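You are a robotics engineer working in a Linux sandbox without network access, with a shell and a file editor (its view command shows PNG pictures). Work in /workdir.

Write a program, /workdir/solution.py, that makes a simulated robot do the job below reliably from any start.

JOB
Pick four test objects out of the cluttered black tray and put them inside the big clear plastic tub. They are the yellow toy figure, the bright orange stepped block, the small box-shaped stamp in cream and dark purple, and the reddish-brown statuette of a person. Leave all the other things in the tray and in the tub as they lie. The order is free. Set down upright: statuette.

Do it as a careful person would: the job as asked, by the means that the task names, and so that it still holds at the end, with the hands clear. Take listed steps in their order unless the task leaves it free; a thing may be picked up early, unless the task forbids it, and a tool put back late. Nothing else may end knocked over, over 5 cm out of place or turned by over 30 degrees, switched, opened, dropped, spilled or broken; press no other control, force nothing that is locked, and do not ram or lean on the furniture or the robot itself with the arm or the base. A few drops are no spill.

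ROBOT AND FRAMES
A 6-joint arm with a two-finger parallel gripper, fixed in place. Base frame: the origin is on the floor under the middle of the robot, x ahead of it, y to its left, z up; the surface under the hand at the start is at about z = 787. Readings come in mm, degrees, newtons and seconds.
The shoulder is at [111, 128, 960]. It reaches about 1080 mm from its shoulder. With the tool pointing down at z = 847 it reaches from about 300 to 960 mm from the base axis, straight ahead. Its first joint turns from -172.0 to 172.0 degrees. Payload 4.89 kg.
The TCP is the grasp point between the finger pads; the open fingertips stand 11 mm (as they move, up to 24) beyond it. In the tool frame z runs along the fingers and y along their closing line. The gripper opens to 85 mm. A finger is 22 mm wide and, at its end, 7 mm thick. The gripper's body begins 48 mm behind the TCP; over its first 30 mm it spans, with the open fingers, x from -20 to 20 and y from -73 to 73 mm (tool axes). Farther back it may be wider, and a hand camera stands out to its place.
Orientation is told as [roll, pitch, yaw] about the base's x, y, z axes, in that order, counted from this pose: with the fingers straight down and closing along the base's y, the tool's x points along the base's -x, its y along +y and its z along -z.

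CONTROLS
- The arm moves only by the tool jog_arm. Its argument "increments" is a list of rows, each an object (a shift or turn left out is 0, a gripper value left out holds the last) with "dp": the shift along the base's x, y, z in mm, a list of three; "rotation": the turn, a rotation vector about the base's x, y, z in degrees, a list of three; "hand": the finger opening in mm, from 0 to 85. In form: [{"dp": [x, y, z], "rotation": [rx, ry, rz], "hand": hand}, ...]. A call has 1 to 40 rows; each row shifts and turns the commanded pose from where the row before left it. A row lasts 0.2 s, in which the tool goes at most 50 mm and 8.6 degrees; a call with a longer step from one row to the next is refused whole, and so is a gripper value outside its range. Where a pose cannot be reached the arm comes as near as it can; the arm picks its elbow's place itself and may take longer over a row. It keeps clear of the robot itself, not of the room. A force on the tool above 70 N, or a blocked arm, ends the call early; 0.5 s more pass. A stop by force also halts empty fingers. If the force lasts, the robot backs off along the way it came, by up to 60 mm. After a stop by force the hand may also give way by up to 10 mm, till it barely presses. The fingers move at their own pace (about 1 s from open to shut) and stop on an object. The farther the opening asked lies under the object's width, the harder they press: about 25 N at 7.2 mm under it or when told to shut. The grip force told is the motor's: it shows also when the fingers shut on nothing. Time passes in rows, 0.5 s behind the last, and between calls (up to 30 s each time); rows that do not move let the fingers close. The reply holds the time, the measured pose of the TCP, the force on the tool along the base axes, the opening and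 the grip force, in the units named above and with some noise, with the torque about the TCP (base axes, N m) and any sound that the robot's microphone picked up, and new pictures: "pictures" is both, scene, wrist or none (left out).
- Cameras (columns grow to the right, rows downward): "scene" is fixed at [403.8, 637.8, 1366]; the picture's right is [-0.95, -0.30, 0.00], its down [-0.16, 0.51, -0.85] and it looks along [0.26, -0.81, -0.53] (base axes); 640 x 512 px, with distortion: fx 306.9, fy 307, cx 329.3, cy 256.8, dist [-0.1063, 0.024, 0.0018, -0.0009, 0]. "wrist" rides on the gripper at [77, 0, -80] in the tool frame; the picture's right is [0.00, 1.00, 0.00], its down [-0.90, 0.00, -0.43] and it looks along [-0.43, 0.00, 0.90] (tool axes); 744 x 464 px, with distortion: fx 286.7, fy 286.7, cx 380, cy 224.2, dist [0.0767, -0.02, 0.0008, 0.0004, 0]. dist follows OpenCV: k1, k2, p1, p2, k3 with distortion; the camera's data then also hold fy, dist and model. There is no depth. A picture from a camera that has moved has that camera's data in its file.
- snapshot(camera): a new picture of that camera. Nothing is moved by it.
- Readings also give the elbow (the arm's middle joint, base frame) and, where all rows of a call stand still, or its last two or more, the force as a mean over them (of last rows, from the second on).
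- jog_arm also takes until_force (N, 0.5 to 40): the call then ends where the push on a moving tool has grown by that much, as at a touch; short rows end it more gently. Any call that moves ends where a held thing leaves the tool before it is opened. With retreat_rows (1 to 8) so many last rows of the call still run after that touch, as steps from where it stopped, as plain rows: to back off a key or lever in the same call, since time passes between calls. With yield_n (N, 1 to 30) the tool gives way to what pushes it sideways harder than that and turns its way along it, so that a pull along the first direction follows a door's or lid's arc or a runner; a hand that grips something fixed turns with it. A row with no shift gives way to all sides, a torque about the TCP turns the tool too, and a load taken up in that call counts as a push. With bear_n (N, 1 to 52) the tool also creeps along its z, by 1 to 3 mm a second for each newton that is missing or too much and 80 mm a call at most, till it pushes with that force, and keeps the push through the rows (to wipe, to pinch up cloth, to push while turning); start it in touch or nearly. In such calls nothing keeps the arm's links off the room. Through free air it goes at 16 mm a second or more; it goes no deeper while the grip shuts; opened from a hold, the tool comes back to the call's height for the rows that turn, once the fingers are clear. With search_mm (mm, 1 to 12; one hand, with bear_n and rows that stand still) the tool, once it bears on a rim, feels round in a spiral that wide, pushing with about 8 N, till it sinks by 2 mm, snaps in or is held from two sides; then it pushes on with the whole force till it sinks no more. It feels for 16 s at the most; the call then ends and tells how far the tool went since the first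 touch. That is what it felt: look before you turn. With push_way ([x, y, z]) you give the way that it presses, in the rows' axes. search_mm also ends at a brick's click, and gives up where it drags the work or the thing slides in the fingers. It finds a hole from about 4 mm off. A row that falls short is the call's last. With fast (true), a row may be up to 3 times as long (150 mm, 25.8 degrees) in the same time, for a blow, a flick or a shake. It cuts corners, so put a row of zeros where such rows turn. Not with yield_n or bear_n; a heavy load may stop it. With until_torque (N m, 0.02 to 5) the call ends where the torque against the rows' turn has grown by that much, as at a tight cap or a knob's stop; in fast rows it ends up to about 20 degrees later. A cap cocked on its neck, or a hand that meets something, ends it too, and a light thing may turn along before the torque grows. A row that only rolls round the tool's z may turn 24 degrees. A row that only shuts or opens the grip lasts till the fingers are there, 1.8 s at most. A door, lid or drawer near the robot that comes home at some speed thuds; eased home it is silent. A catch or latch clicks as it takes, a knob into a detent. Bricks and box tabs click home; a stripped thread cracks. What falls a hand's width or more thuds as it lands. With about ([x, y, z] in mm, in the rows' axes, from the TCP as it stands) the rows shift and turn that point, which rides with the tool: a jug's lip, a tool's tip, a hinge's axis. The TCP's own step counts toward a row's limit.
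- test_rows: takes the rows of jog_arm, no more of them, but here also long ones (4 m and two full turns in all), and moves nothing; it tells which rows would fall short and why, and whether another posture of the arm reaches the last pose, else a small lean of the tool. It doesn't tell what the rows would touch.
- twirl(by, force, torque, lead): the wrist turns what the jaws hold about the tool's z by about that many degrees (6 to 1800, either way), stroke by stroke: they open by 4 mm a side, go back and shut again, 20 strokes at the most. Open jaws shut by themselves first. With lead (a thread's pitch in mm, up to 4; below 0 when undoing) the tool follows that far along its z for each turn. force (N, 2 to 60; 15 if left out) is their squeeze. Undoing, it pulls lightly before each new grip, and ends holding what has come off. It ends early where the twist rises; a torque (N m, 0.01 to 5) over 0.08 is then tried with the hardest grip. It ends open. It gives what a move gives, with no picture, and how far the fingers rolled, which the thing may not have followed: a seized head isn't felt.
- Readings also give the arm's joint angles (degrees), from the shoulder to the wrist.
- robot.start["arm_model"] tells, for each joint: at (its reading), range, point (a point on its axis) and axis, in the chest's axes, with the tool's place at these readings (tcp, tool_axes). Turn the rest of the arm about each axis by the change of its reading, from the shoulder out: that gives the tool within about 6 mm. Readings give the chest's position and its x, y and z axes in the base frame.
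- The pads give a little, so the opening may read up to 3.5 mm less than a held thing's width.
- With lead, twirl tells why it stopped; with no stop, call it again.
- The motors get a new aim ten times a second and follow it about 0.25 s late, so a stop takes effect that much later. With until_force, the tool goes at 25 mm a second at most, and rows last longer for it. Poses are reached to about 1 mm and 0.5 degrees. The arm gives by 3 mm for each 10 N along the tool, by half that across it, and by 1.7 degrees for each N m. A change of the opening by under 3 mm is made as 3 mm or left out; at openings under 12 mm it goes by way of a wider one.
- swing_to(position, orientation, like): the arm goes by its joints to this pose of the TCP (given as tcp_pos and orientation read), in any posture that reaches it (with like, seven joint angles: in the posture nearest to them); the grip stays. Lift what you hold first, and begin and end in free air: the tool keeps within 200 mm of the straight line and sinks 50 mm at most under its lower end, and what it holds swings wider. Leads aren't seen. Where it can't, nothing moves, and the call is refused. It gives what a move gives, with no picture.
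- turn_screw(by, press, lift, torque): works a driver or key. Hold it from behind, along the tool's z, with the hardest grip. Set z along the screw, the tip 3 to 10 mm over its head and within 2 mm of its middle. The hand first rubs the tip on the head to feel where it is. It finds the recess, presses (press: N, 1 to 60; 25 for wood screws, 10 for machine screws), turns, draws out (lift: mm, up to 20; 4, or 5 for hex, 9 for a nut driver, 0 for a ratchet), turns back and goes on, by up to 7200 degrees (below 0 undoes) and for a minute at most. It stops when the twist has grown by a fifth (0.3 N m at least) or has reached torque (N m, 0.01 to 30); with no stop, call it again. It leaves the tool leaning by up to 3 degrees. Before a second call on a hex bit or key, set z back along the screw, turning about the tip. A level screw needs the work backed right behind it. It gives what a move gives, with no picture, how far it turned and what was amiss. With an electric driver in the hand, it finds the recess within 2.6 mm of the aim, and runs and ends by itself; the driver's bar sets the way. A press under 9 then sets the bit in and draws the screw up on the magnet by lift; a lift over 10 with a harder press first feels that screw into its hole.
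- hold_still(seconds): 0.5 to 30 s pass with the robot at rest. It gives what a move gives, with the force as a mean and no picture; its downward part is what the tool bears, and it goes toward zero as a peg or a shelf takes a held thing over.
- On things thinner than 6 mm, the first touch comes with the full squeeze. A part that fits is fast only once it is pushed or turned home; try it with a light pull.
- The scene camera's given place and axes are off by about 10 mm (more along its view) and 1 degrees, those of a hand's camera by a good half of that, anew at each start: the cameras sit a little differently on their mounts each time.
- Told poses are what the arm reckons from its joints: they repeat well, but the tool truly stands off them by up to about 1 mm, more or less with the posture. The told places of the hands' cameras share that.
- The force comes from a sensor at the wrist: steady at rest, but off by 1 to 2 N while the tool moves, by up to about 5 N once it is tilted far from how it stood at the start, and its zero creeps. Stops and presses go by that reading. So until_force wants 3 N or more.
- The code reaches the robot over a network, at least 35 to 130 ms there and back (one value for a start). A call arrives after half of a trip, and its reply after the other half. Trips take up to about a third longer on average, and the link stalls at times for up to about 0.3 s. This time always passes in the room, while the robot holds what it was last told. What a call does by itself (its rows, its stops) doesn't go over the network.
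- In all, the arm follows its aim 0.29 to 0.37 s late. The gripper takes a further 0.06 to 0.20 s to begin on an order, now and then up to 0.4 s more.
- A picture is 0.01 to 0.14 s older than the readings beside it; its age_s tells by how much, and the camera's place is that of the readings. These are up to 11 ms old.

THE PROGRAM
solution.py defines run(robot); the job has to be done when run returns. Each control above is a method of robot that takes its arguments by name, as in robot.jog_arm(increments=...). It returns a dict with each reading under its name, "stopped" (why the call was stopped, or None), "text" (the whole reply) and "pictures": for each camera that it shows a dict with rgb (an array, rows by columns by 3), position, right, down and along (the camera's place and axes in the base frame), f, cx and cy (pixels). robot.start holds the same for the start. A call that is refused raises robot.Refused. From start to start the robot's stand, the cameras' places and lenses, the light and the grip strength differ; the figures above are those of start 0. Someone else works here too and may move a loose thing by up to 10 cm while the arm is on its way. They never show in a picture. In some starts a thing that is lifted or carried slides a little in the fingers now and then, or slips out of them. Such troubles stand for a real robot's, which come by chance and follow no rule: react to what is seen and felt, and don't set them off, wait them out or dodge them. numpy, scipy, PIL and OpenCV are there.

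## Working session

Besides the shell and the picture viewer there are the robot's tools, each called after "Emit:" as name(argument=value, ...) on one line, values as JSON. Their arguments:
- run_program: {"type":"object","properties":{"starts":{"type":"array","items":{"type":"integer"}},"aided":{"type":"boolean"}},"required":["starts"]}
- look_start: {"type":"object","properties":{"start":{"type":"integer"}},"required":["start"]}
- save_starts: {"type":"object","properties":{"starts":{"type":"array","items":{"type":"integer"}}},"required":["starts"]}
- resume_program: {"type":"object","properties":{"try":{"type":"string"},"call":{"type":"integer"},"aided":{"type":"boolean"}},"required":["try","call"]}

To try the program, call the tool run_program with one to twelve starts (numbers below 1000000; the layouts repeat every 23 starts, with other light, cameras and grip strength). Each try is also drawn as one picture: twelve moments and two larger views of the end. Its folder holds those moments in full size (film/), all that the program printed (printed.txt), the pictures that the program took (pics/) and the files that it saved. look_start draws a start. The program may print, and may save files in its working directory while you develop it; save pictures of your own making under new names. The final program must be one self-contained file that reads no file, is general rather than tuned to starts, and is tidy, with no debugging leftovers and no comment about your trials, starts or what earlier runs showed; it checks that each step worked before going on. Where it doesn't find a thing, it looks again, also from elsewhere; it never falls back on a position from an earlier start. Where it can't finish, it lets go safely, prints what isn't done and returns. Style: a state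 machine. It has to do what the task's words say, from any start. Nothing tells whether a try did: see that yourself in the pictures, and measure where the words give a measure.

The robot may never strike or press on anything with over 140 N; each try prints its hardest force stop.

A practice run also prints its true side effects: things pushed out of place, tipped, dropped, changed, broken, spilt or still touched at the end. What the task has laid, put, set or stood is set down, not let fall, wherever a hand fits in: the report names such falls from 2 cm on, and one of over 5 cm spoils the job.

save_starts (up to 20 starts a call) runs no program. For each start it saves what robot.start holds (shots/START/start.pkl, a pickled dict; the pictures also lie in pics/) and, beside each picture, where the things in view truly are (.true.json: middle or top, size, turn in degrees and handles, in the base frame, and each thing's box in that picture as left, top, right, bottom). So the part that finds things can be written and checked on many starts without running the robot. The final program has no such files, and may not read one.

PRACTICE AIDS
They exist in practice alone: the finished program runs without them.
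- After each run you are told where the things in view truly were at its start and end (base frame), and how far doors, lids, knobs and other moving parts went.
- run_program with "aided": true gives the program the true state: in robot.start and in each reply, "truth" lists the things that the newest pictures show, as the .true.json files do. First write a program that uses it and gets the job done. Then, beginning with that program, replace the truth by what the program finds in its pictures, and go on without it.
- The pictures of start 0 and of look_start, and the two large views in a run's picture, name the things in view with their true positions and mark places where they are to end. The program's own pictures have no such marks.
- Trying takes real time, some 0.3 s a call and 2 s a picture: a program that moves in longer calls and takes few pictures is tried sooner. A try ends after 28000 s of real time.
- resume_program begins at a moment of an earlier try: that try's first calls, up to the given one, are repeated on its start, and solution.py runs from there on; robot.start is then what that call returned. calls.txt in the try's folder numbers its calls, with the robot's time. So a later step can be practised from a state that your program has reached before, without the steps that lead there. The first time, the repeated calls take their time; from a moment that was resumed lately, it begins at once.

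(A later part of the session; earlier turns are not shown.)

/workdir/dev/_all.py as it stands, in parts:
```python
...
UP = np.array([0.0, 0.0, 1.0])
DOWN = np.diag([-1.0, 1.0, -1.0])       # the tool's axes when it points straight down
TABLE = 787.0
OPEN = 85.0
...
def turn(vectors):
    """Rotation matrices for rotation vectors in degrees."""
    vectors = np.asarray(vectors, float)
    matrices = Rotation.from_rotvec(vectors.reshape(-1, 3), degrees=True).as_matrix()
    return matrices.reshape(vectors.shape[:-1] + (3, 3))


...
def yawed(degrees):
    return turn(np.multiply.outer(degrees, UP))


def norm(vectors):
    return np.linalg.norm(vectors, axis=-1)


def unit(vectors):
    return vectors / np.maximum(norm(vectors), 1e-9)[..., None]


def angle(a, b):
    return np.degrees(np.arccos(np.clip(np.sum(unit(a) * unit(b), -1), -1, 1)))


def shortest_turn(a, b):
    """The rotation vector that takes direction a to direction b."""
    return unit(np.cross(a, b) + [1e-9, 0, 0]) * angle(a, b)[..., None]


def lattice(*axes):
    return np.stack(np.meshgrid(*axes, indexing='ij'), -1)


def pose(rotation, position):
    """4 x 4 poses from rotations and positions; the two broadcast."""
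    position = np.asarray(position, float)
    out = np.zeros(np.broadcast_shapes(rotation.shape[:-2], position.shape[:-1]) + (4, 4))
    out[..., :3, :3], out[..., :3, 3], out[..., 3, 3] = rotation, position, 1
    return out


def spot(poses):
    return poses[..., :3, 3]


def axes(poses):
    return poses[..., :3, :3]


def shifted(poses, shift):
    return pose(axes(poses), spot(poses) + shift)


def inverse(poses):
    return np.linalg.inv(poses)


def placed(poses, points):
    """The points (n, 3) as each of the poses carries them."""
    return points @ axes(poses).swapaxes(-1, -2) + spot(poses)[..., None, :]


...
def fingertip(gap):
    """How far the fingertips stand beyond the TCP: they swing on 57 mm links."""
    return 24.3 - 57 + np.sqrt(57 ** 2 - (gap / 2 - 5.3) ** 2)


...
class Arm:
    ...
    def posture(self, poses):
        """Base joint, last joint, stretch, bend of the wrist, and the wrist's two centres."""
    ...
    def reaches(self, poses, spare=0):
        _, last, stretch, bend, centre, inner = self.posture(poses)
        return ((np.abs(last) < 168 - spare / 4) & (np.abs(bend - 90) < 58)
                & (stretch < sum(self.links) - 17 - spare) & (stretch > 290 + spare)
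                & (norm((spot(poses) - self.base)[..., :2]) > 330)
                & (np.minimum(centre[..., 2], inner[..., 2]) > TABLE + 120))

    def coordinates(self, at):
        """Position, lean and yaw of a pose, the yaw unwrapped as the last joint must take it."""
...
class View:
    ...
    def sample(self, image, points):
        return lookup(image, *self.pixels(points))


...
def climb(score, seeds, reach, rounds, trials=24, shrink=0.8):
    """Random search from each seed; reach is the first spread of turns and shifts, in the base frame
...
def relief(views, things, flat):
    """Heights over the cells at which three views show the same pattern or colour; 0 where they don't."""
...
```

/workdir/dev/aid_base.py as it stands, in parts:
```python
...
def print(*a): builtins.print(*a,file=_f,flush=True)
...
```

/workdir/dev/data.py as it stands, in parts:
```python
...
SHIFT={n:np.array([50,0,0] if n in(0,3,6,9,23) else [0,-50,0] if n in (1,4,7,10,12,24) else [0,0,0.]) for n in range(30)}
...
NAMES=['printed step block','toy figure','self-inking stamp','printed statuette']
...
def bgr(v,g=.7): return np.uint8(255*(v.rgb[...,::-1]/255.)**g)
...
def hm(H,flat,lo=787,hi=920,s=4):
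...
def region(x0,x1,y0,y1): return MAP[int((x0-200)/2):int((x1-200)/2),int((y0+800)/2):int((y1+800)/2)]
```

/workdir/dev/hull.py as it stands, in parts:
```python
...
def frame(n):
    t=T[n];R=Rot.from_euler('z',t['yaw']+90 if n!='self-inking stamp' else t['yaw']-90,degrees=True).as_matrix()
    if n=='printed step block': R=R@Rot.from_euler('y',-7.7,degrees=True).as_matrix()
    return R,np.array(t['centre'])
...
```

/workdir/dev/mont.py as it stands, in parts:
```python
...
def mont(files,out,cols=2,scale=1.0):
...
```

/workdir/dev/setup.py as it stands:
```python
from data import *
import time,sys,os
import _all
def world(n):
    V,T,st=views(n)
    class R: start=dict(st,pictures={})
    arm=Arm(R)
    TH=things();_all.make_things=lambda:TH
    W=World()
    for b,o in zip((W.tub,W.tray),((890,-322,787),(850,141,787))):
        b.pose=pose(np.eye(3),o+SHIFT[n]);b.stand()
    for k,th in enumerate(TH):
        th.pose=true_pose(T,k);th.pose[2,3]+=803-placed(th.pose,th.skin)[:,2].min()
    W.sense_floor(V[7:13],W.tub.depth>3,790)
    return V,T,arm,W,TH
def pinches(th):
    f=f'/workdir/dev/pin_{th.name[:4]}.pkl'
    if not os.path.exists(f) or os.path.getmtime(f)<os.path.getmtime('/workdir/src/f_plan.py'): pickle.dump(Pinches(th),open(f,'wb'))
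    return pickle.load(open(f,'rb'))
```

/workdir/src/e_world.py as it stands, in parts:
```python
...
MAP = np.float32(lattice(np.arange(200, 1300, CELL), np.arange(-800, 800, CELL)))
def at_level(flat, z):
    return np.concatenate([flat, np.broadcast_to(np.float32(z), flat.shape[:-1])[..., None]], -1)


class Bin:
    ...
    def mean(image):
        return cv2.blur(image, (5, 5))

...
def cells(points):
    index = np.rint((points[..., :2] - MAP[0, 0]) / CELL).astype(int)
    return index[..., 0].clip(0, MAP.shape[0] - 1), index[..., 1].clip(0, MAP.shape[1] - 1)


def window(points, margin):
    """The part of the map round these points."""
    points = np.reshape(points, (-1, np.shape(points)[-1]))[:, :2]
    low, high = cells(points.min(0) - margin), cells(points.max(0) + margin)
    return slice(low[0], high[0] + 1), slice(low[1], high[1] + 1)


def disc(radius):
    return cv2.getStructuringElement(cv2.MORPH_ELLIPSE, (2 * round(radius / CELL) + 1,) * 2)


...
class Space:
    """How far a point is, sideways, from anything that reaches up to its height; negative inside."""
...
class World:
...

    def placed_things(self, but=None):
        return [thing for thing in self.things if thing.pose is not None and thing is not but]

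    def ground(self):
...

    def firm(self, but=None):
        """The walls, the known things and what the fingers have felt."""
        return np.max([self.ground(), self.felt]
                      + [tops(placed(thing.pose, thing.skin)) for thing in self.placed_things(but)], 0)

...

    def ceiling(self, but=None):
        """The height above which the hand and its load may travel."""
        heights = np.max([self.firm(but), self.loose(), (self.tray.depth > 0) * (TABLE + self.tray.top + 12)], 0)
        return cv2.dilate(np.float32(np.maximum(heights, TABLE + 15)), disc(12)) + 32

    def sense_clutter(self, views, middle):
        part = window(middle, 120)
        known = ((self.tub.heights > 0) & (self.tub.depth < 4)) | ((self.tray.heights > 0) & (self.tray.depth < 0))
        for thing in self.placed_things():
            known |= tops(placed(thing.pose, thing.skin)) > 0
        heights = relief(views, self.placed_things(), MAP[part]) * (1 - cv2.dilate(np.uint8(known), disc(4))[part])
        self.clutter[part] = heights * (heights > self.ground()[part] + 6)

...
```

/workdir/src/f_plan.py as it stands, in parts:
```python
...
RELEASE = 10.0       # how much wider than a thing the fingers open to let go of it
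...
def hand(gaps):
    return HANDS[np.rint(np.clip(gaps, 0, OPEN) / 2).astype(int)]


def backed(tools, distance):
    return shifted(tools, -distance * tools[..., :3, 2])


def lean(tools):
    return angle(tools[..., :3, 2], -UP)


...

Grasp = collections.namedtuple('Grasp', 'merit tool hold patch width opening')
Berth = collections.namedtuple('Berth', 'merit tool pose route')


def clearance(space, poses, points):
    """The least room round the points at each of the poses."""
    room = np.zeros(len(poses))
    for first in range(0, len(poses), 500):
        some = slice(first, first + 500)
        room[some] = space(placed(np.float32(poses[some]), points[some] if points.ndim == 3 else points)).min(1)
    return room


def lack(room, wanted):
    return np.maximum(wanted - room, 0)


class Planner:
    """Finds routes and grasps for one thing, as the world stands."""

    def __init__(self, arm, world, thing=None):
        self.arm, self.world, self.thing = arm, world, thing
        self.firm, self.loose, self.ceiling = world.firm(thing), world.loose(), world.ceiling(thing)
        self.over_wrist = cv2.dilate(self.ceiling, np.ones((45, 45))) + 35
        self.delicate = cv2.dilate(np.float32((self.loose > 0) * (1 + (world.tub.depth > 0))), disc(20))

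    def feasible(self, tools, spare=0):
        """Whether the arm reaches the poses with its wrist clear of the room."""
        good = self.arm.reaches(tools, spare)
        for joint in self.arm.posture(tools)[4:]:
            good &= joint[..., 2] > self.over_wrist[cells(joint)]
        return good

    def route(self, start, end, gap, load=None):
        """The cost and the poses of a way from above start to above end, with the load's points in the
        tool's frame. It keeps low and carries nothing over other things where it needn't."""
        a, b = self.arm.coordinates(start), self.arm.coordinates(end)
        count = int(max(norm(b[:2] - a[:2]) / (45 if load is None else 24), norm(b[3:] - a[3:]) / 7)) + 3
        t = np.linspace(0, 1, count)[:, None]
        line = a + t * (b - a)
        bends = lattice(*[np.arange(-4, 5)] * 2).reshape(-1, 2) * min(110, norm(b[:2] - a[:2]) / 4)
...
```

View /workdir/dev/t.png

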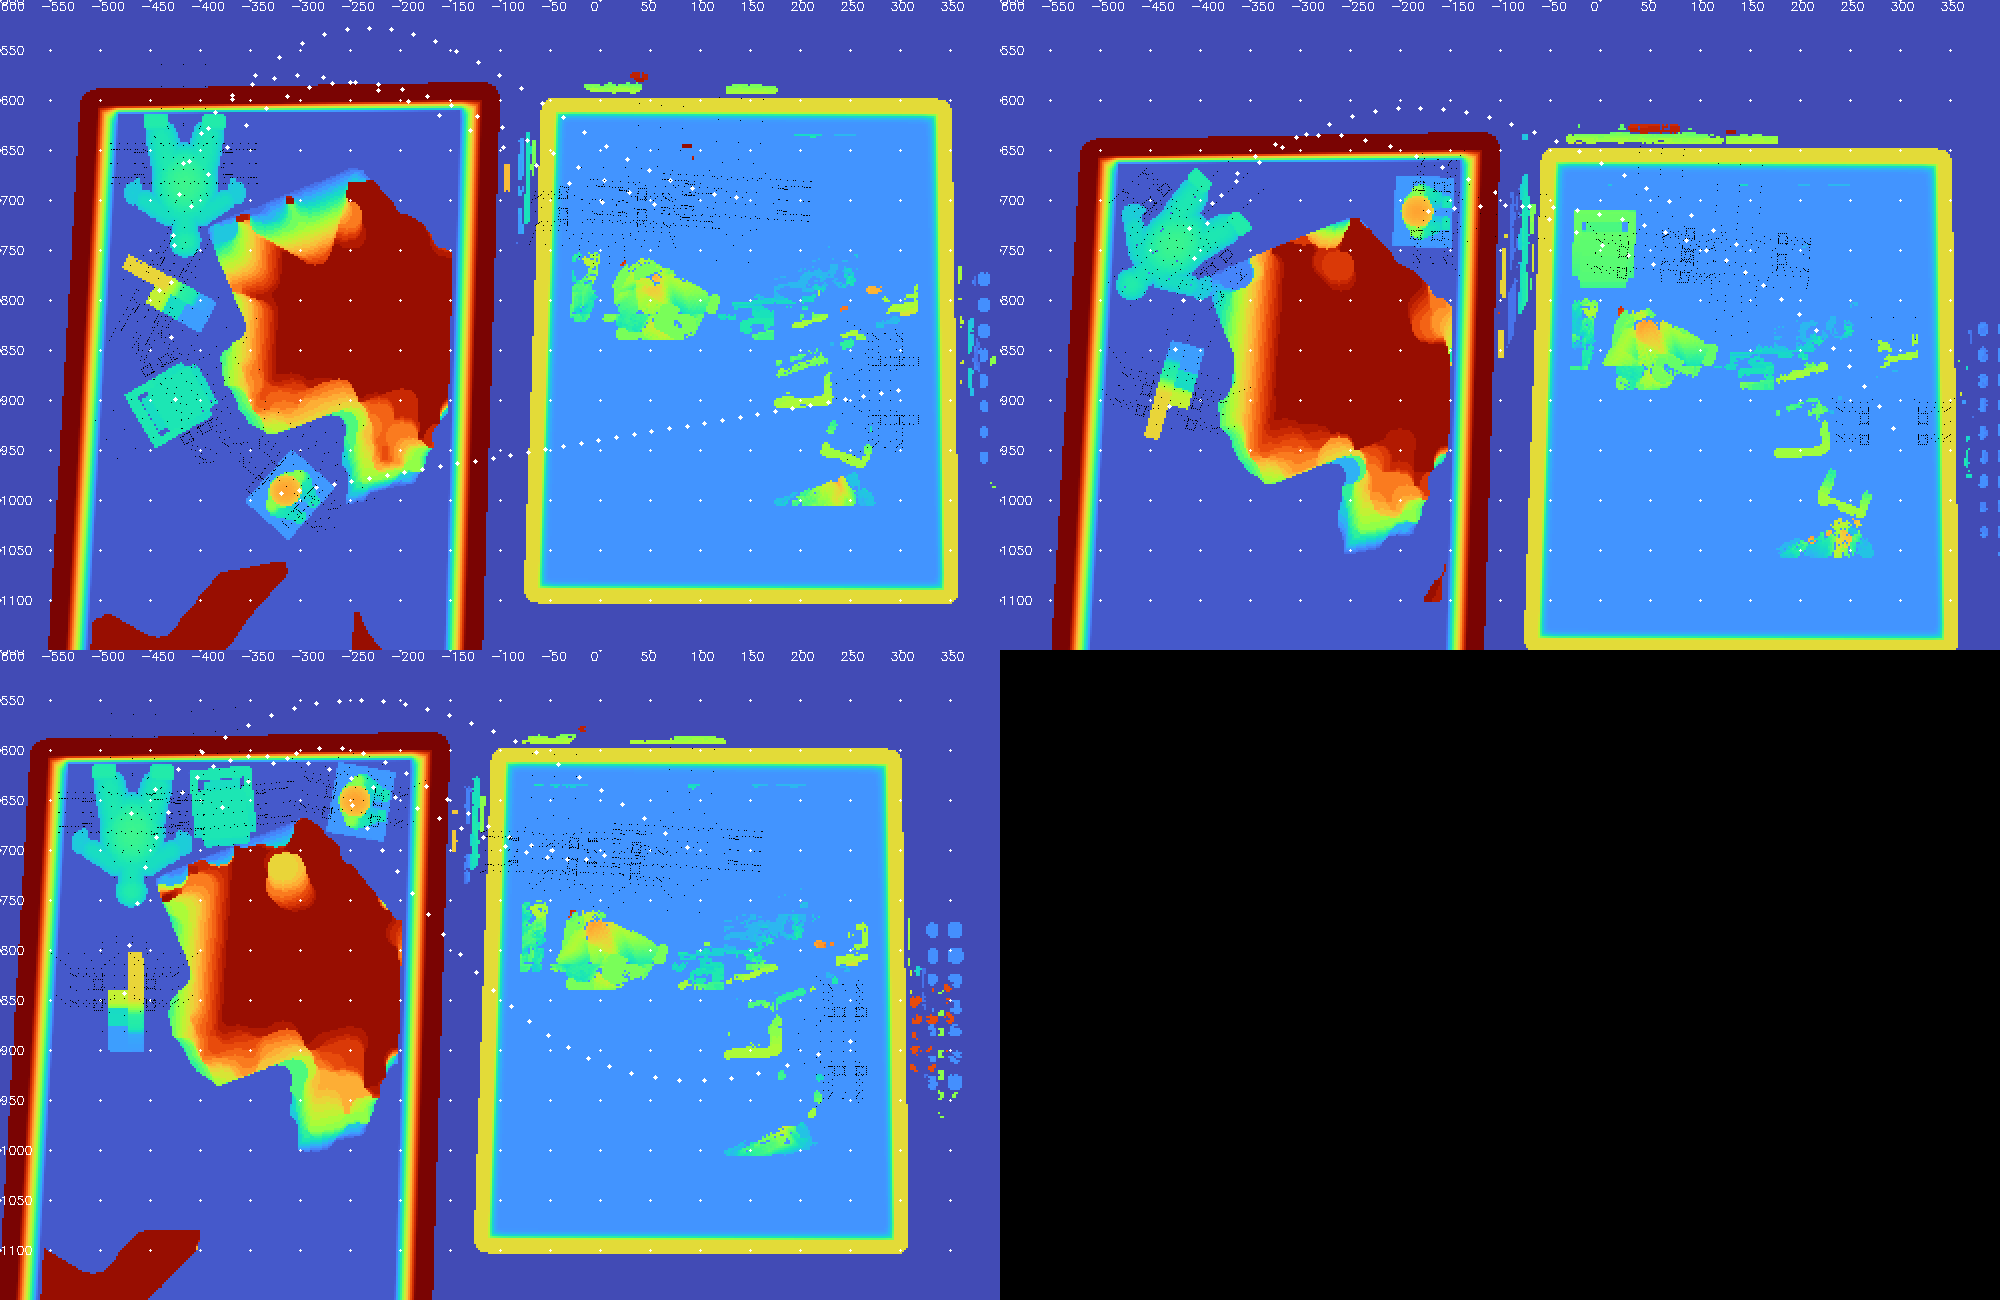

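```bash
cd /workdir; python - <<'E'
p='src/f_plan.py';s=open(p).read()
a=s.index("Grasp = collections")
s=s[:a]+'''Grasp = collections.namedtuple('Grasp', 'merit tool hold patch width opening')
Berth = collections.namedtuple('Berth', 'merit thing grasp pose')


def clearance(space, poses, points):
    """The least room round the points at each of the poses."""
    room = np.zeros(len(poses))
    for first in range(0, len(poses), 400):
        some = slice(first, first + 400)
        room[some] = space(placed(np.float32(poses[some]), points[some] if points.ndim == 3 else points)).min(1)
    return room


def lack(room, wanted):
    return np.maximum(wanted - room, 0)


def tightness(room):
    return lack(room, 12) + 2 * lack(room, 4) + 20 * lack(room, -2)


class Planner:
    """Finds routes and grasps in the world as it stands, without the things that are gone."""

    def __init__(self, arm, world, gone=()):
        self.arm, self.firm, self.loose = arm, world.firm(gone), world.loose()
        in_tray = world.tray.depth > 0
        heights = np.max([self.firm, self.loose, np.where(in_tray, TABLE + world.tray.top + 12, TABLE + 15)], 0)
        self.ceiling = cv2.dilate(np.float32(heights), disc(12)) + 32
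        self.over_wrist = cv2.dilate(self.ceiling, np.ones((45, 45))) + 35
        self.delicate = cv2.dilate(np.float32(in_tray + 2 * (world.contents > 0) * (world.tub.depth > 0)), disc(20))

    def feasible(self, tools, spare=0):
        """Whether the arm reaches the poses with its wrist clear of the room."""
        good = self.arm.reaches(tools, spare)
        for joint in self.arm.posture(tools)[4:]:
            good &= joint[..., 2] > self.over_wrist[cells(joint)]
        return good

    def route(self, start, end, gap, load=None):
        """The cost and the poses of a way from above start to above end, with the load's points in the
        tool's frame. It keeps low and carries nothing over other things where it needn't."""
        a, b = self.arm.coordinates(start), self.arm.coordinates(end)
        count = int(max(norm(b[:2] - a[:2]) / (45 if load is None else 24), norm(b[3:] - a[3:]) / 7)) + 3
        t = np.linspace(0, 1, count)[:, None]
        line = a + t * (b - a)
        bends = lattice(*[np.arange(-4, 5)] * 2).reshape(-1, 2) * min(110, norm(b[:2] - a[:2]) / 4)
        aside = bends @ (3 * t * (1 - t) * np.c_[1 - t, t]).T
        tools = pose(turn(line[:, 3:] * (1, 1, 0)) @ yawed(line[:, 5]) @ DOWN,
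                     line[:, :3] + aside[..., None] * unit(np.cross((b - a)[:3], UP)))
        points = placed(np.float32(tools), hand(gap) if load is None else np.vstack([hand(gap), load]))
        need = spot(tools)[..., 2] + np.max(self.ceiling[cells(points)] - points[..., 2], -1)
        steps = norm(np.diff(spot(tools)[..., :2], axis=1, prepend=spot(tools)[:, :1, :2]))
        run = np.cumsum(steps, 1)
        slack = 0.8 * np.maximum(np.abs(run[:, None] - run[..., None]) - 30, 0)
        spot(tools)[..., 2] = np.maximum(spot(tools)[..., 2], np.max(need[:, None] - slack, -1))
        cost = run[:, -1] + np.abs(np.diff(spot(tools)[..., 2], axis=1)).sum(1) / 2 + norm(b[3:] - a[3:]) / 2
        if load is not None:
            cost += 3 * np.sum(self.delicate[cells(points[..., -len(load):, :])].mean(-1) * steps, 1)
        cost[~self.feasible(tools).all(1)] = np.inf
        return cost.min(), tools[cost.argmin()]

    def grasps(self, thing, steepest):
        """The best grasp for each way of the tool, best first."""
        pinches = thing.pinches
        tools = thing.pose @ pinches.holds
        levers = norm(((pinches.patches - thing.middle) @ axes(thing.pose).T)[:, :2])
        merits = pinches.depths - 0.4 * levers - 0.12 * lean(tools) - pinches.doubts
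        lowest = placed(thing.pose, thing.points)[:, 2].min()
        tips = (spot(tools)[:, 2] + fingertip(pinches.widths) * tools[:, 2, 2] - 11 * np.abs(tools[:, 2, 0])
                - (pinches.widths / 2 + 8) * np.abs(tools[:, 2, 1]))
        used = np.flatnonzero((lean(tools) < steepest) & (tips > lowest + 3))
        used = used[self.feasible(tools[used], 4) & self.feasible(shifted(tools[used], 110 * UP))]
        tools, merits, widths = tools[used], merits[used], pinches.widths[used]
        part = window(spot(thing.pose), 230)
        firm, loose = Space(self.firm, part), Space(self.loose, part)

        def trouble(poses, gaps):
            room = clearance(firm, poses, hand(gaps))
            return (np.where(room < 2, np.inf, 2.5 * lack(room, 6))
                    + 2 * lack(clearance(loose, poses, hand(gaps)), 5))

        openings = np.minimum(widths + [[20], [14], [10]], OPEN)
        troubles = np.array([np.max([trouble(backed(tools, back), gaps) for back in (0, 14, 28, 45)], 0)
                             + 0.4 * lack(gaps - widths, 20) for gaps in openings])
        merits = merits - np.maximum(troubles.min(0), trouble(tools, widths))
        order = np.argsort(-merits)[:np.isfinite(merits).sum()]
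        order = order[np.sort(np.unique(pinches.ways[used][order], return_index=True)[1])]
        return [Grasp(merits[k], tools[k], pinches.holds[used[k]], pinches.patches[used[k]], widths[k],
                      openings[troubles[:, k].argmin(), k]) for k in order]


def needs(berth):
    """The points that the thing and the hand take up at a berth."""
    fingers = hand(berth.grasp.width + RELEASE)
    return np.vstack([placed(berth.pose, berth.thing.points[:150]),
                      placed(berth.pose @ berth.grasp.hold, fingers[fingers[:, 2] > -100])])


def clash(thing, poses, later):
    """How much the thing at each of the poses is in the way of a later berth."""
    near = norm(spot(poses) - spot(later.pose)) < thing.radius + 100
    room = np.full(len(poses), 99.0)
    room[near] = clearance(thing.distance, inverse(poses[near]), needs(later))
    return np.minimum(tightness(room - 2), 80)


class Floor:
    """A level floor on which things are to be set down."""

    def __init__(self, planner, area, z):
        self.planner, self.z = planner, z
        self.space = Space(np.maximum(planner.firm, planner.loose), window(MAP[area], 150))
        spots = MAP[::4, ::4][area[::4, ::4]]
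        self.spots = spots[(self.space(at_level(spots, z + 8)) > 12) & (norm(spots - planner.arm.base[:2]) < 1060)]

    def room(self, thing, poses, count):
        return clearance(self.space, shifted(poses, 8 * UP), thing.points[:count])

    def resting(self, thing, up):
        """The thing's free poses with this side up."""
        rotations = yawed(np.arange(0, 360, 10)) @ turn(shortest_turn(up, UP))
        poses = pose(rotations[:, None], at_level(self.spots, self.z - np.min(thing.skin @ up))).reshape(-1, 4, 4)
        for count in (12, 60):
            poses = poses[self.room(thing, poses, count) > 0]
        return poses

    def merits(self, thing, poses, grasp):
        tools, merits = poses @ grasp.hold, np.full(len(poses), -np.inf)
        used = self.planner.feasible(tools, 5)
        used[used] = self.planner.feasible(shifted(tools[used], 70 * UP))
        poses, tools, fingers = poses[used], tools[used], hand(grasp.width + RELEASE)
        hand_room = np.minimum(clearance(self.space, tools, fingers), clearance(self.space, backed(tools, 25), fingers[::2]))
        merits[used] = (grasp.merit - tightness(self.room(thing, poses, 300)) - tightness(hand_room)
                        - 0.15 * lean(tools) - norm(spot(tools) - spot(grasp.tool)) / 150)
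        return merits

    def berths(self, thing, grasps, ups, steepest):
        """The best berths that differ in place or turn, best first."""
        found = {}
        for up in ups:
            fitting = [grasp for grasp in grasps if angle(grasp.hold[:3, 2], -up) < steepest][:6]
            poses = self.resting(thing, up) if fitting else None
            for grasp in fitting:
                merits = self.merits(thing, poses, grasp)
                for k in np.flatnonzero(merits > grasp.merit - 90):
                    heading = np.arctan2(*(axes(poses[k]) @ grasp.hold[:3, 1])[:2]) % np.pi
                    key = (*spot(poses[k])[:2] // 24, heading // 0.53)
                    if key not in found or found[key].merit < merits[k]:
                        found[key] = Berth(merits[k], thing, grasp, poses[k])
        return sorted(found.values(), key=lambda berth: -berth.merit)[:150]

    def adjusted(self, berth, later):
        """The berth moved to where it has the most room."""
        def merits(poses):
            return self.merits(berth.thing, poses, berth.grasp) - sum(clash(berth.thing, poses, other) for other in later)

        poses, scores = climb(merits, berth.pose[None], np.diag([0, 0, 4, 3, 3, 0])[2:5], 7)
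        return berth._replace(merit=scores[0], pose=poses[0])

    def pack(self, choices):
        """From lists of berths for things that follow each other, the first thing's berth that suits all best,
        and those that it leaves to the others; None if it has none."""
        sets, totals = np.zeros((1, 0), int), np.zeros(1)
        for k, berths in enumerate(choices):
            sums = totals[:, None] + [berth.merit for berth in berths]
            for j, earlier in enumerate(choices[:k]):
                poses = np.array([berth.pose for berth in earlier])
                sums -= np.array([clash(earlier[0].thing, poses, berth) for berth in berths]).T[sets[:, j]]
            best = np.argsort(-sums, None)[:8000]
            sets, totals = np.c_[sets[best // len(berths)], best % len(berths)], sums.ravel()[best]
        found = []
        for k in np.sort(np.unique(sets[:, 0], return_index=True)[1]):
            first, *later = [berths[i] for berths, i in zip(choices, sets[k])]
            rest = totals[k] - first.merit + sum(clash(first.thing, first.pose[None], other)[0] for other in later)
            first = self.adjusted(first, later)
            grasp = first.grasp
            cost, _ = self.planner.route(grasp.tool, first.pose @ grasp.hold, grasp.width, load(first.thing, grasp.hold))
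            if np.isfinite(cost):
                found.append((first.merit + rest - cost / 150, first, later))
            if len(found) == 8:
                break
        return max(found, key=lambda plan: plan[0])[1:] if found else None


def load(thing, hold):
    return placed(inverse(hold), thing.points[:120])
'''
open(p,'w').write(s)
p='src/e_world.py';s=open(p).read()
a=s.index("    def ceiling(");b=s.index("    def sense_clutter")
s=s[:a]+s[b:]
s=s.replace('''    def placed_things(self, but=None):
        return [thing for thing in self.things if thing.pose is not None and thing is not but]
''','''    def placed_things(self, gone=()):
        return [thing for thing in self.things if thing.pose is not None and thing not in gone]
''').replace("def firm(self, but=None):","def firm(self, gone=()):").replace("self.placed_things(but)","self.placed_things(gone)")
open(p,'w').write(s)
E
cd dev; cat > tp1.py <<'E'
from setup import *
ims=[]
for n in map(int,sys.argv[1:]):
    V,T,arm,W,TH=world(n);out=[]
    for k,th in enumerate(TH): W.sense_clutter([v for v in V if v.tag==NAMES[k]],spot(th.pose));th.pinches=pinches(th)
    t=time.time();GR=[Planner(arm,W,TH[:k+1]).grasps(th,40) for k,th in enumerate(TH)];print(n,'grasps',round(time.time()-t,1))
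    for k,th in enumerate(TH):
        t=time.time();pl=Planner(arm,W,[th]);F=Floor(pl,W.tub.depth>0,790)
        ch=[F.berths(o,GR[j],o.rests[:1] if o.upright else o.rests,45) for j,o in list(enumerate(TH))[k:]];t1=time.time()
        if not ch[0]: print('none');continue
        b,later=F.pack([c for c in ch if c]);g=b.grasp;tool=b.pose@g.hold
        print(f' {th.name[-9:]} {g.merit:.0f} {b.merit:.0f}',arm.coordinates(g.tool).round(),round(g.width),arm.coordinates(tool).round(),F.room(th,b.pose[None],900),clearance(F.space,tool[None],hand(g.width+10)),[len(c) for c in ch],f'{t1-t:.1f} {time.time()-t1:.1f}')
        th.pose=b.pose;out.append((g,tool,pl.route(g.tool,tool,g.width,load(th,g.hold))[1]))
    flat=region(450,1100,-600,450);part=window(flat,0)
    H=np.maximum(W.firm(),W.loose())[part];s=2
    im=hm(H,MAP[part],s=s)
    def px(p): return tuple(int(v) for v in ((p[:2]-MAP[part][0,0])/2*s)[::-1])
    for g,tool,route in out:
        for r in route: cv2.circle(im,px(spot(r)),2,(255,255,255),-1)
        for tl,gap in ((g.tool,g.opening),(tool,g.width+10)):
            for p in placed(tl,hand(gap)):
                if p[2]<925: cv2.circle(im,px(p),0,(0,0,0),-1)
    ims.append(im)
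mont(ims,'t.png',1 if len(ims)<3 else 2,.8)
E
python tp1.py 15 9 4 0
```

```text
Traceback (most recent call last):
  File "/workdir/dev/tp1.py", line 4, in <module>
    V,T,arm,W,TH=world(n);out=[]
                 ~~~~~^^^
  File "/workdir/dev/setup.py", line 5, in world
    V,T,st=views(n)
           ~~~~~^^^
  File "/workdir/dev/data.py", line 19, in views
    L,st=load(n);cam=Camera(L[0]['pic'],L[0]['at']);V=[]
         ~~~~^^^
TypeError: load() missing 1 required positional argument: 'hold'
```

View /workdir/dev/t.png

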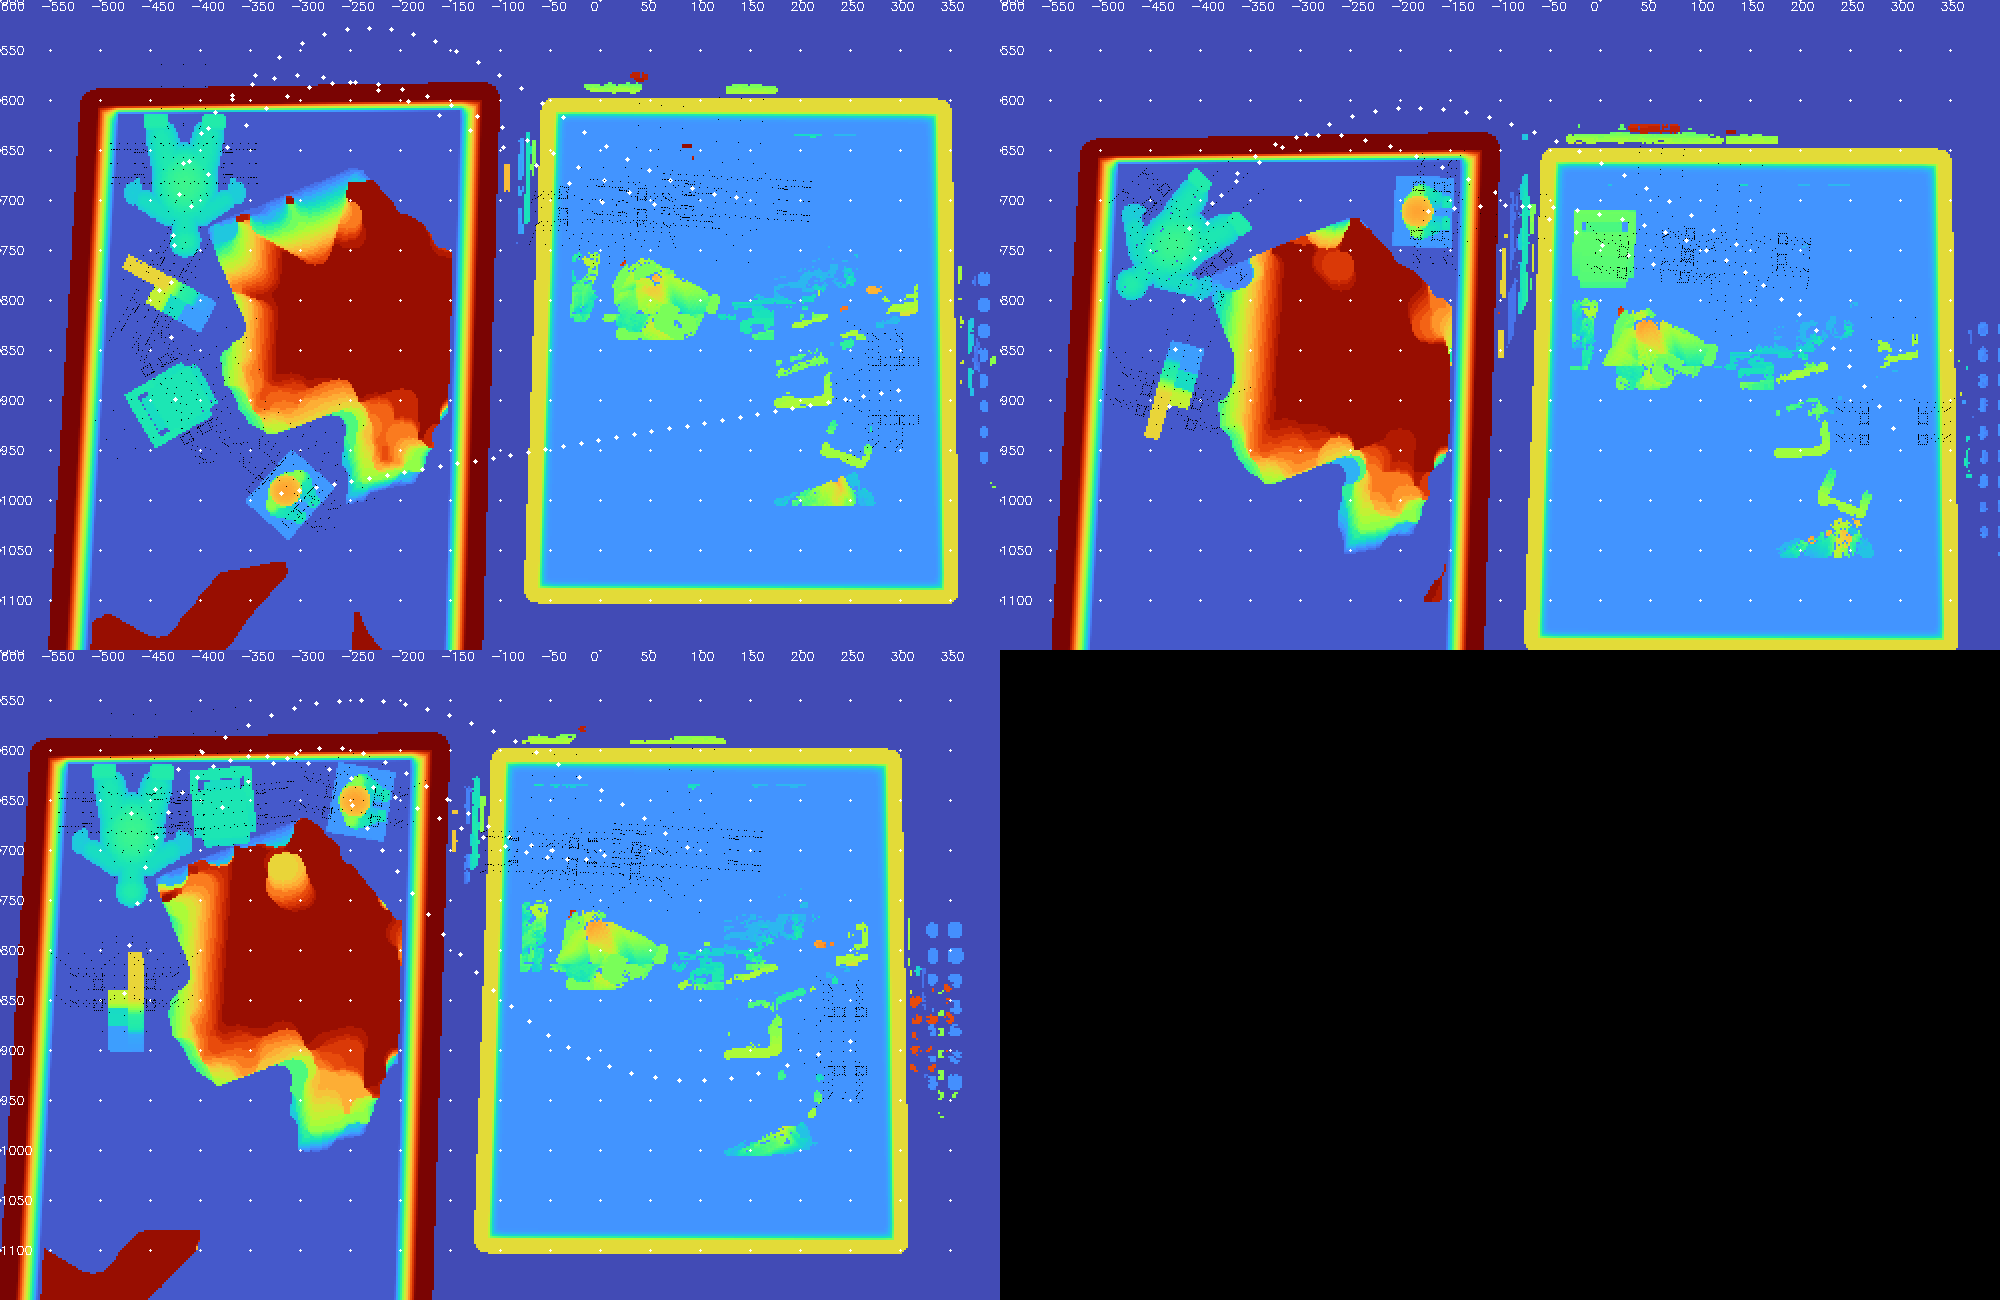

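```bash
cd /workdir; sed -i 's/load(first.thing, grasp.hold)/carried(first.thing, grasp.hold)/; s/^def load(thing, hold)/def carried(thing, hold)/' src/f_plan.py; cd dev; sed -i 's/load(th,g.hold)/carried(th,g.hold)/' tp1.py; python tp1.py 15 9 4 0
```

```text
15 grasps 2.4
 ped block 26 21 [704.  55. 863.   0.  -0.  -4.] 33 [ 765. -433.  850.    0.    0. -134.] [11.] [16.] [150, 60, 150, 150] 4.0 7.5
 oy figure 3 -34 [695. 136. 824.   1.  15.  -3.] 72 [ 677. -398.  811.   14.    7.  -64.] [3.] [-1.] [24, 102, 150] 2.5 2.8
 ple stamp -1 -6 [703.   3. 851.   0.  17.  -1.] 60 [ 862. -432.  838.  -11.  -10.  130.] [11.] [12.] [41, 145] 1.2 1.5
 statuette 31 22 [891. 299. 872.  30.   0. -90.] 29 [ 999. -302.  859.    4.  -30. -173.] [11.] [16.] [83] 0.6 1.7
9 grasps 2.6
 ped block 11 -15 [753.  70. 864.   0.   0. -94.] 16 [ 704. -364.  851.    0.    0. -181.] [11.] [13.] [150, 35, 123, 144] 3.3 5.4
 oy figure 11 -27 [748. 136. 823.   0.  -0.  -3.] 70 [ 745. -422.  810.    0.   -0.  -41.] [3.] [-1.] [27, 99, 118] 1.5 2.9
 ple stamp -1 -8 [753.   3. 851.   0.  17.  -1.] 60 [ 867. -422.  838.  -15.    0.   90.] [13.] [12.] [29, 44] 0.7 1.1
 statuette 16 -18 [929. 294. 885.   0. -15.   0.] 29 [ 701. -182.  872.    0.  -15.    0.] [6.] [-1.] [12] 0.5 1.5
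4 grasps 2.6
 ped block 26 21 [704.   5. 863.   0.  -0.  -4.] 33 [ 753. -493.  850.    0.    0. -130.] [12.] [11.] [150, 33, 142, 150] 3.1 5.9
 oy figure -25 -39 [766.  83. 846.  -2. -30.  -3.] 30 [ 929. -492.  833.   -6.  -29.  -12.] [5.] [11.] [7, 79, 142] 2.1 1.7
 ple stamp 3 0 [701. -47. 847.   0.   2.  -1.] 60 [ 663. -457.  835.    0.    0. -192.] [13.] [13.] [49, 90] 1.8 1.1
 statuette 32 17 [891. 250. 869.  15.   0. -90.] 30 [ 665. -387.  856.    4.  -14. -164.] [3.] [11.] [26] 0.4 2.4
0 grasps 2.2
 ped block 27 1 [756.  55. 863.   1.  15.  -4.] 33 [ 713. -186.  850.    5.  -14. -161.] [7.] [1.] [150, 35, 127, 150] 2.0 7.5
 oy figure 11 -22 [748. 137. 823.   0.  -0.  -3.] 70 [ 713. -413.  810.    0.   -0.    1.] [3.] [1.] [35, 126, 150] 1.9 3.9
 ple stamp -1 -12 [753.   3. 851.   0.  17.  -1.] 60 [ 855. -423.  838.  -15.   -4.  104.] [13.] [8.] [34, 63] 0.7 1.2
 statuette 16 -15 [929. 294. 885.   0. -15.   0.] 29 [ 705. -331.  872.    2.   15. -189.] [5.] [1.] [18] 0.6 2.6
```

View /workdir/dev/t.png

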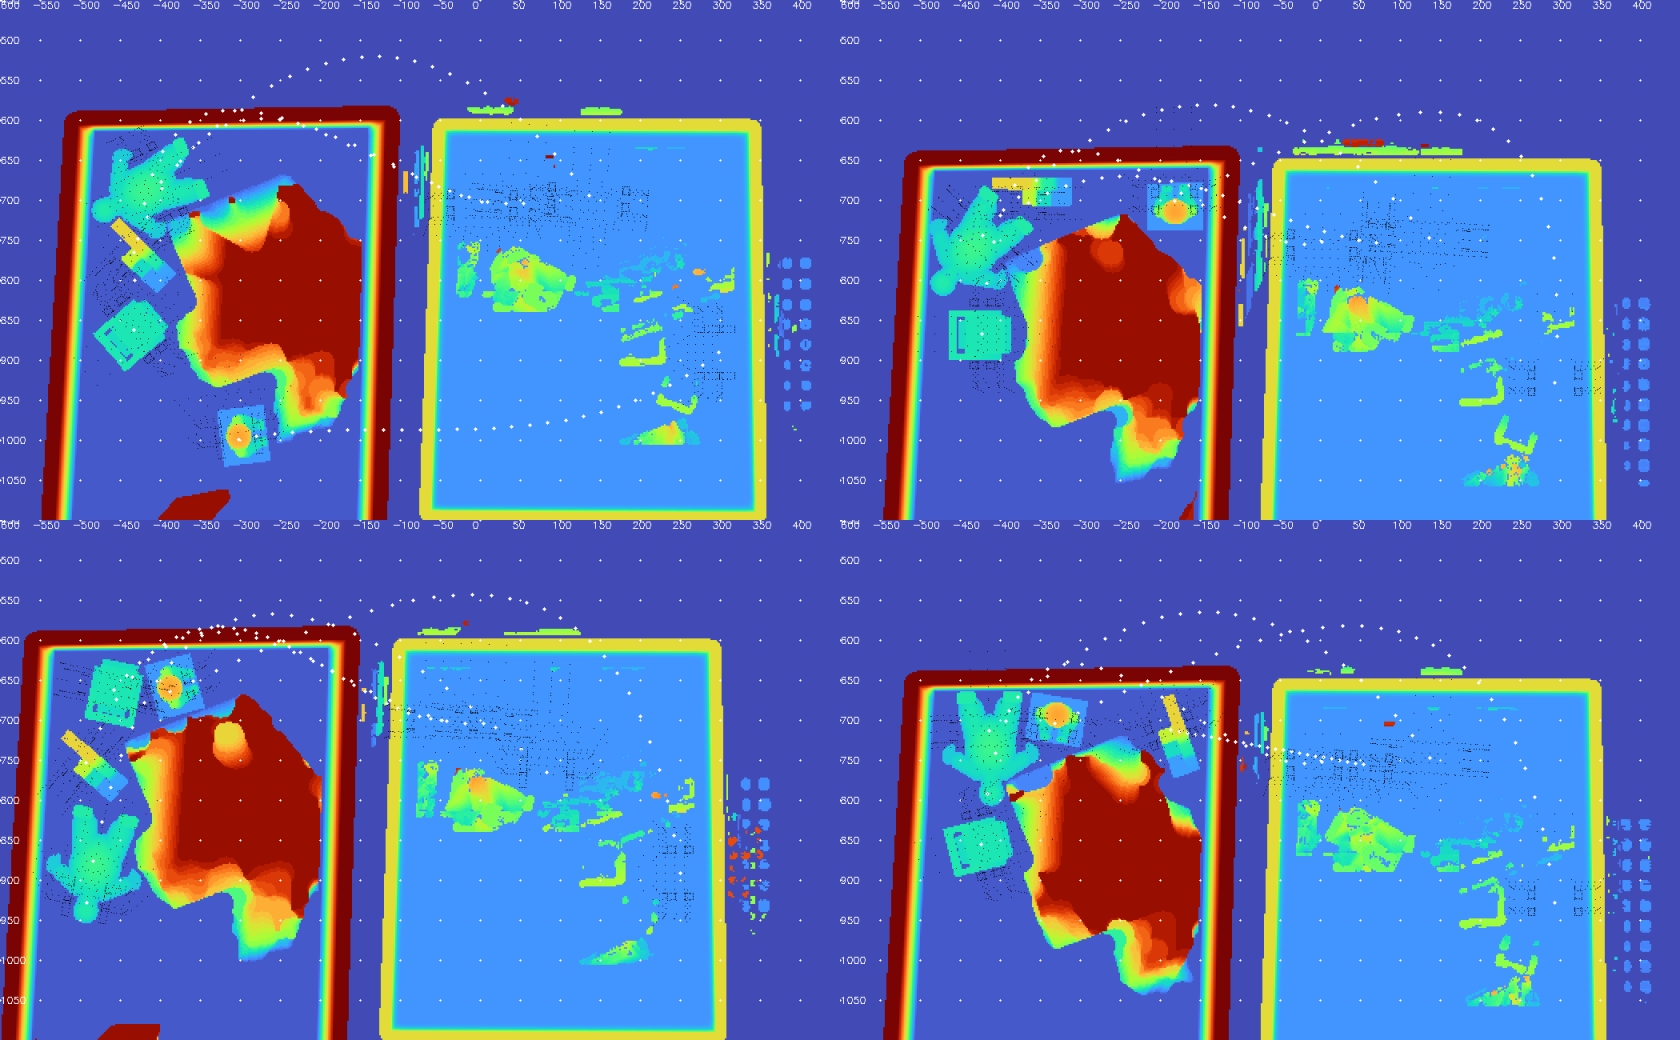

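```bash
cd /workdir/dev; cat > t.py <<'E'
from setup import *
n=int(sys.argv[1])
V,T,arm,W,TH=world(n)
o=SHIFT[n];flat=region(590+o[0],1000+o[0],-520+o[1],-120+o[1]);part=window(flat,0);ims=[]
fine=cv2.resize(MAP[part],None,fx=2,fy=2)
for v in V[7:13]+[V[1]]:
    im=v.sample(bgr(v),at_level(fine,790))
    m=cv2.resize(np.uint8(W.contents[part]>0),None,fx=2,fy=2,interpolation=0)
    cv2.drawContours(im,cv2.findContours(m,cv2.RETR_LIST,cv2.CHAIN_APPROX_NONE)[0],-1,(0,255,0),1);ims.append(im);print(spot(v.eye))
t=time.time();R=relief(V[7:13],[],MAP[part]);print(time.time()-t)
ims+=[hm(W.contents[part],MAP[part],s=2),hm(R,MAP[part],s=2)]
mont(ims,'t.png',3,1.2)
E
python t.py 15
```

```text
[ 620.49 -452.51 1087.15]
[ 622.27 -192.55 1086.84]
[ 862.05 -123.75 1107.35]
[ 941.81 -325.94 1107.43]
[ 842.93 -524.11 1087.62]
[ 739.76 -414.91 1087.71]
[ 524.25 -296.29 1208.24]
4.432768106460571
```

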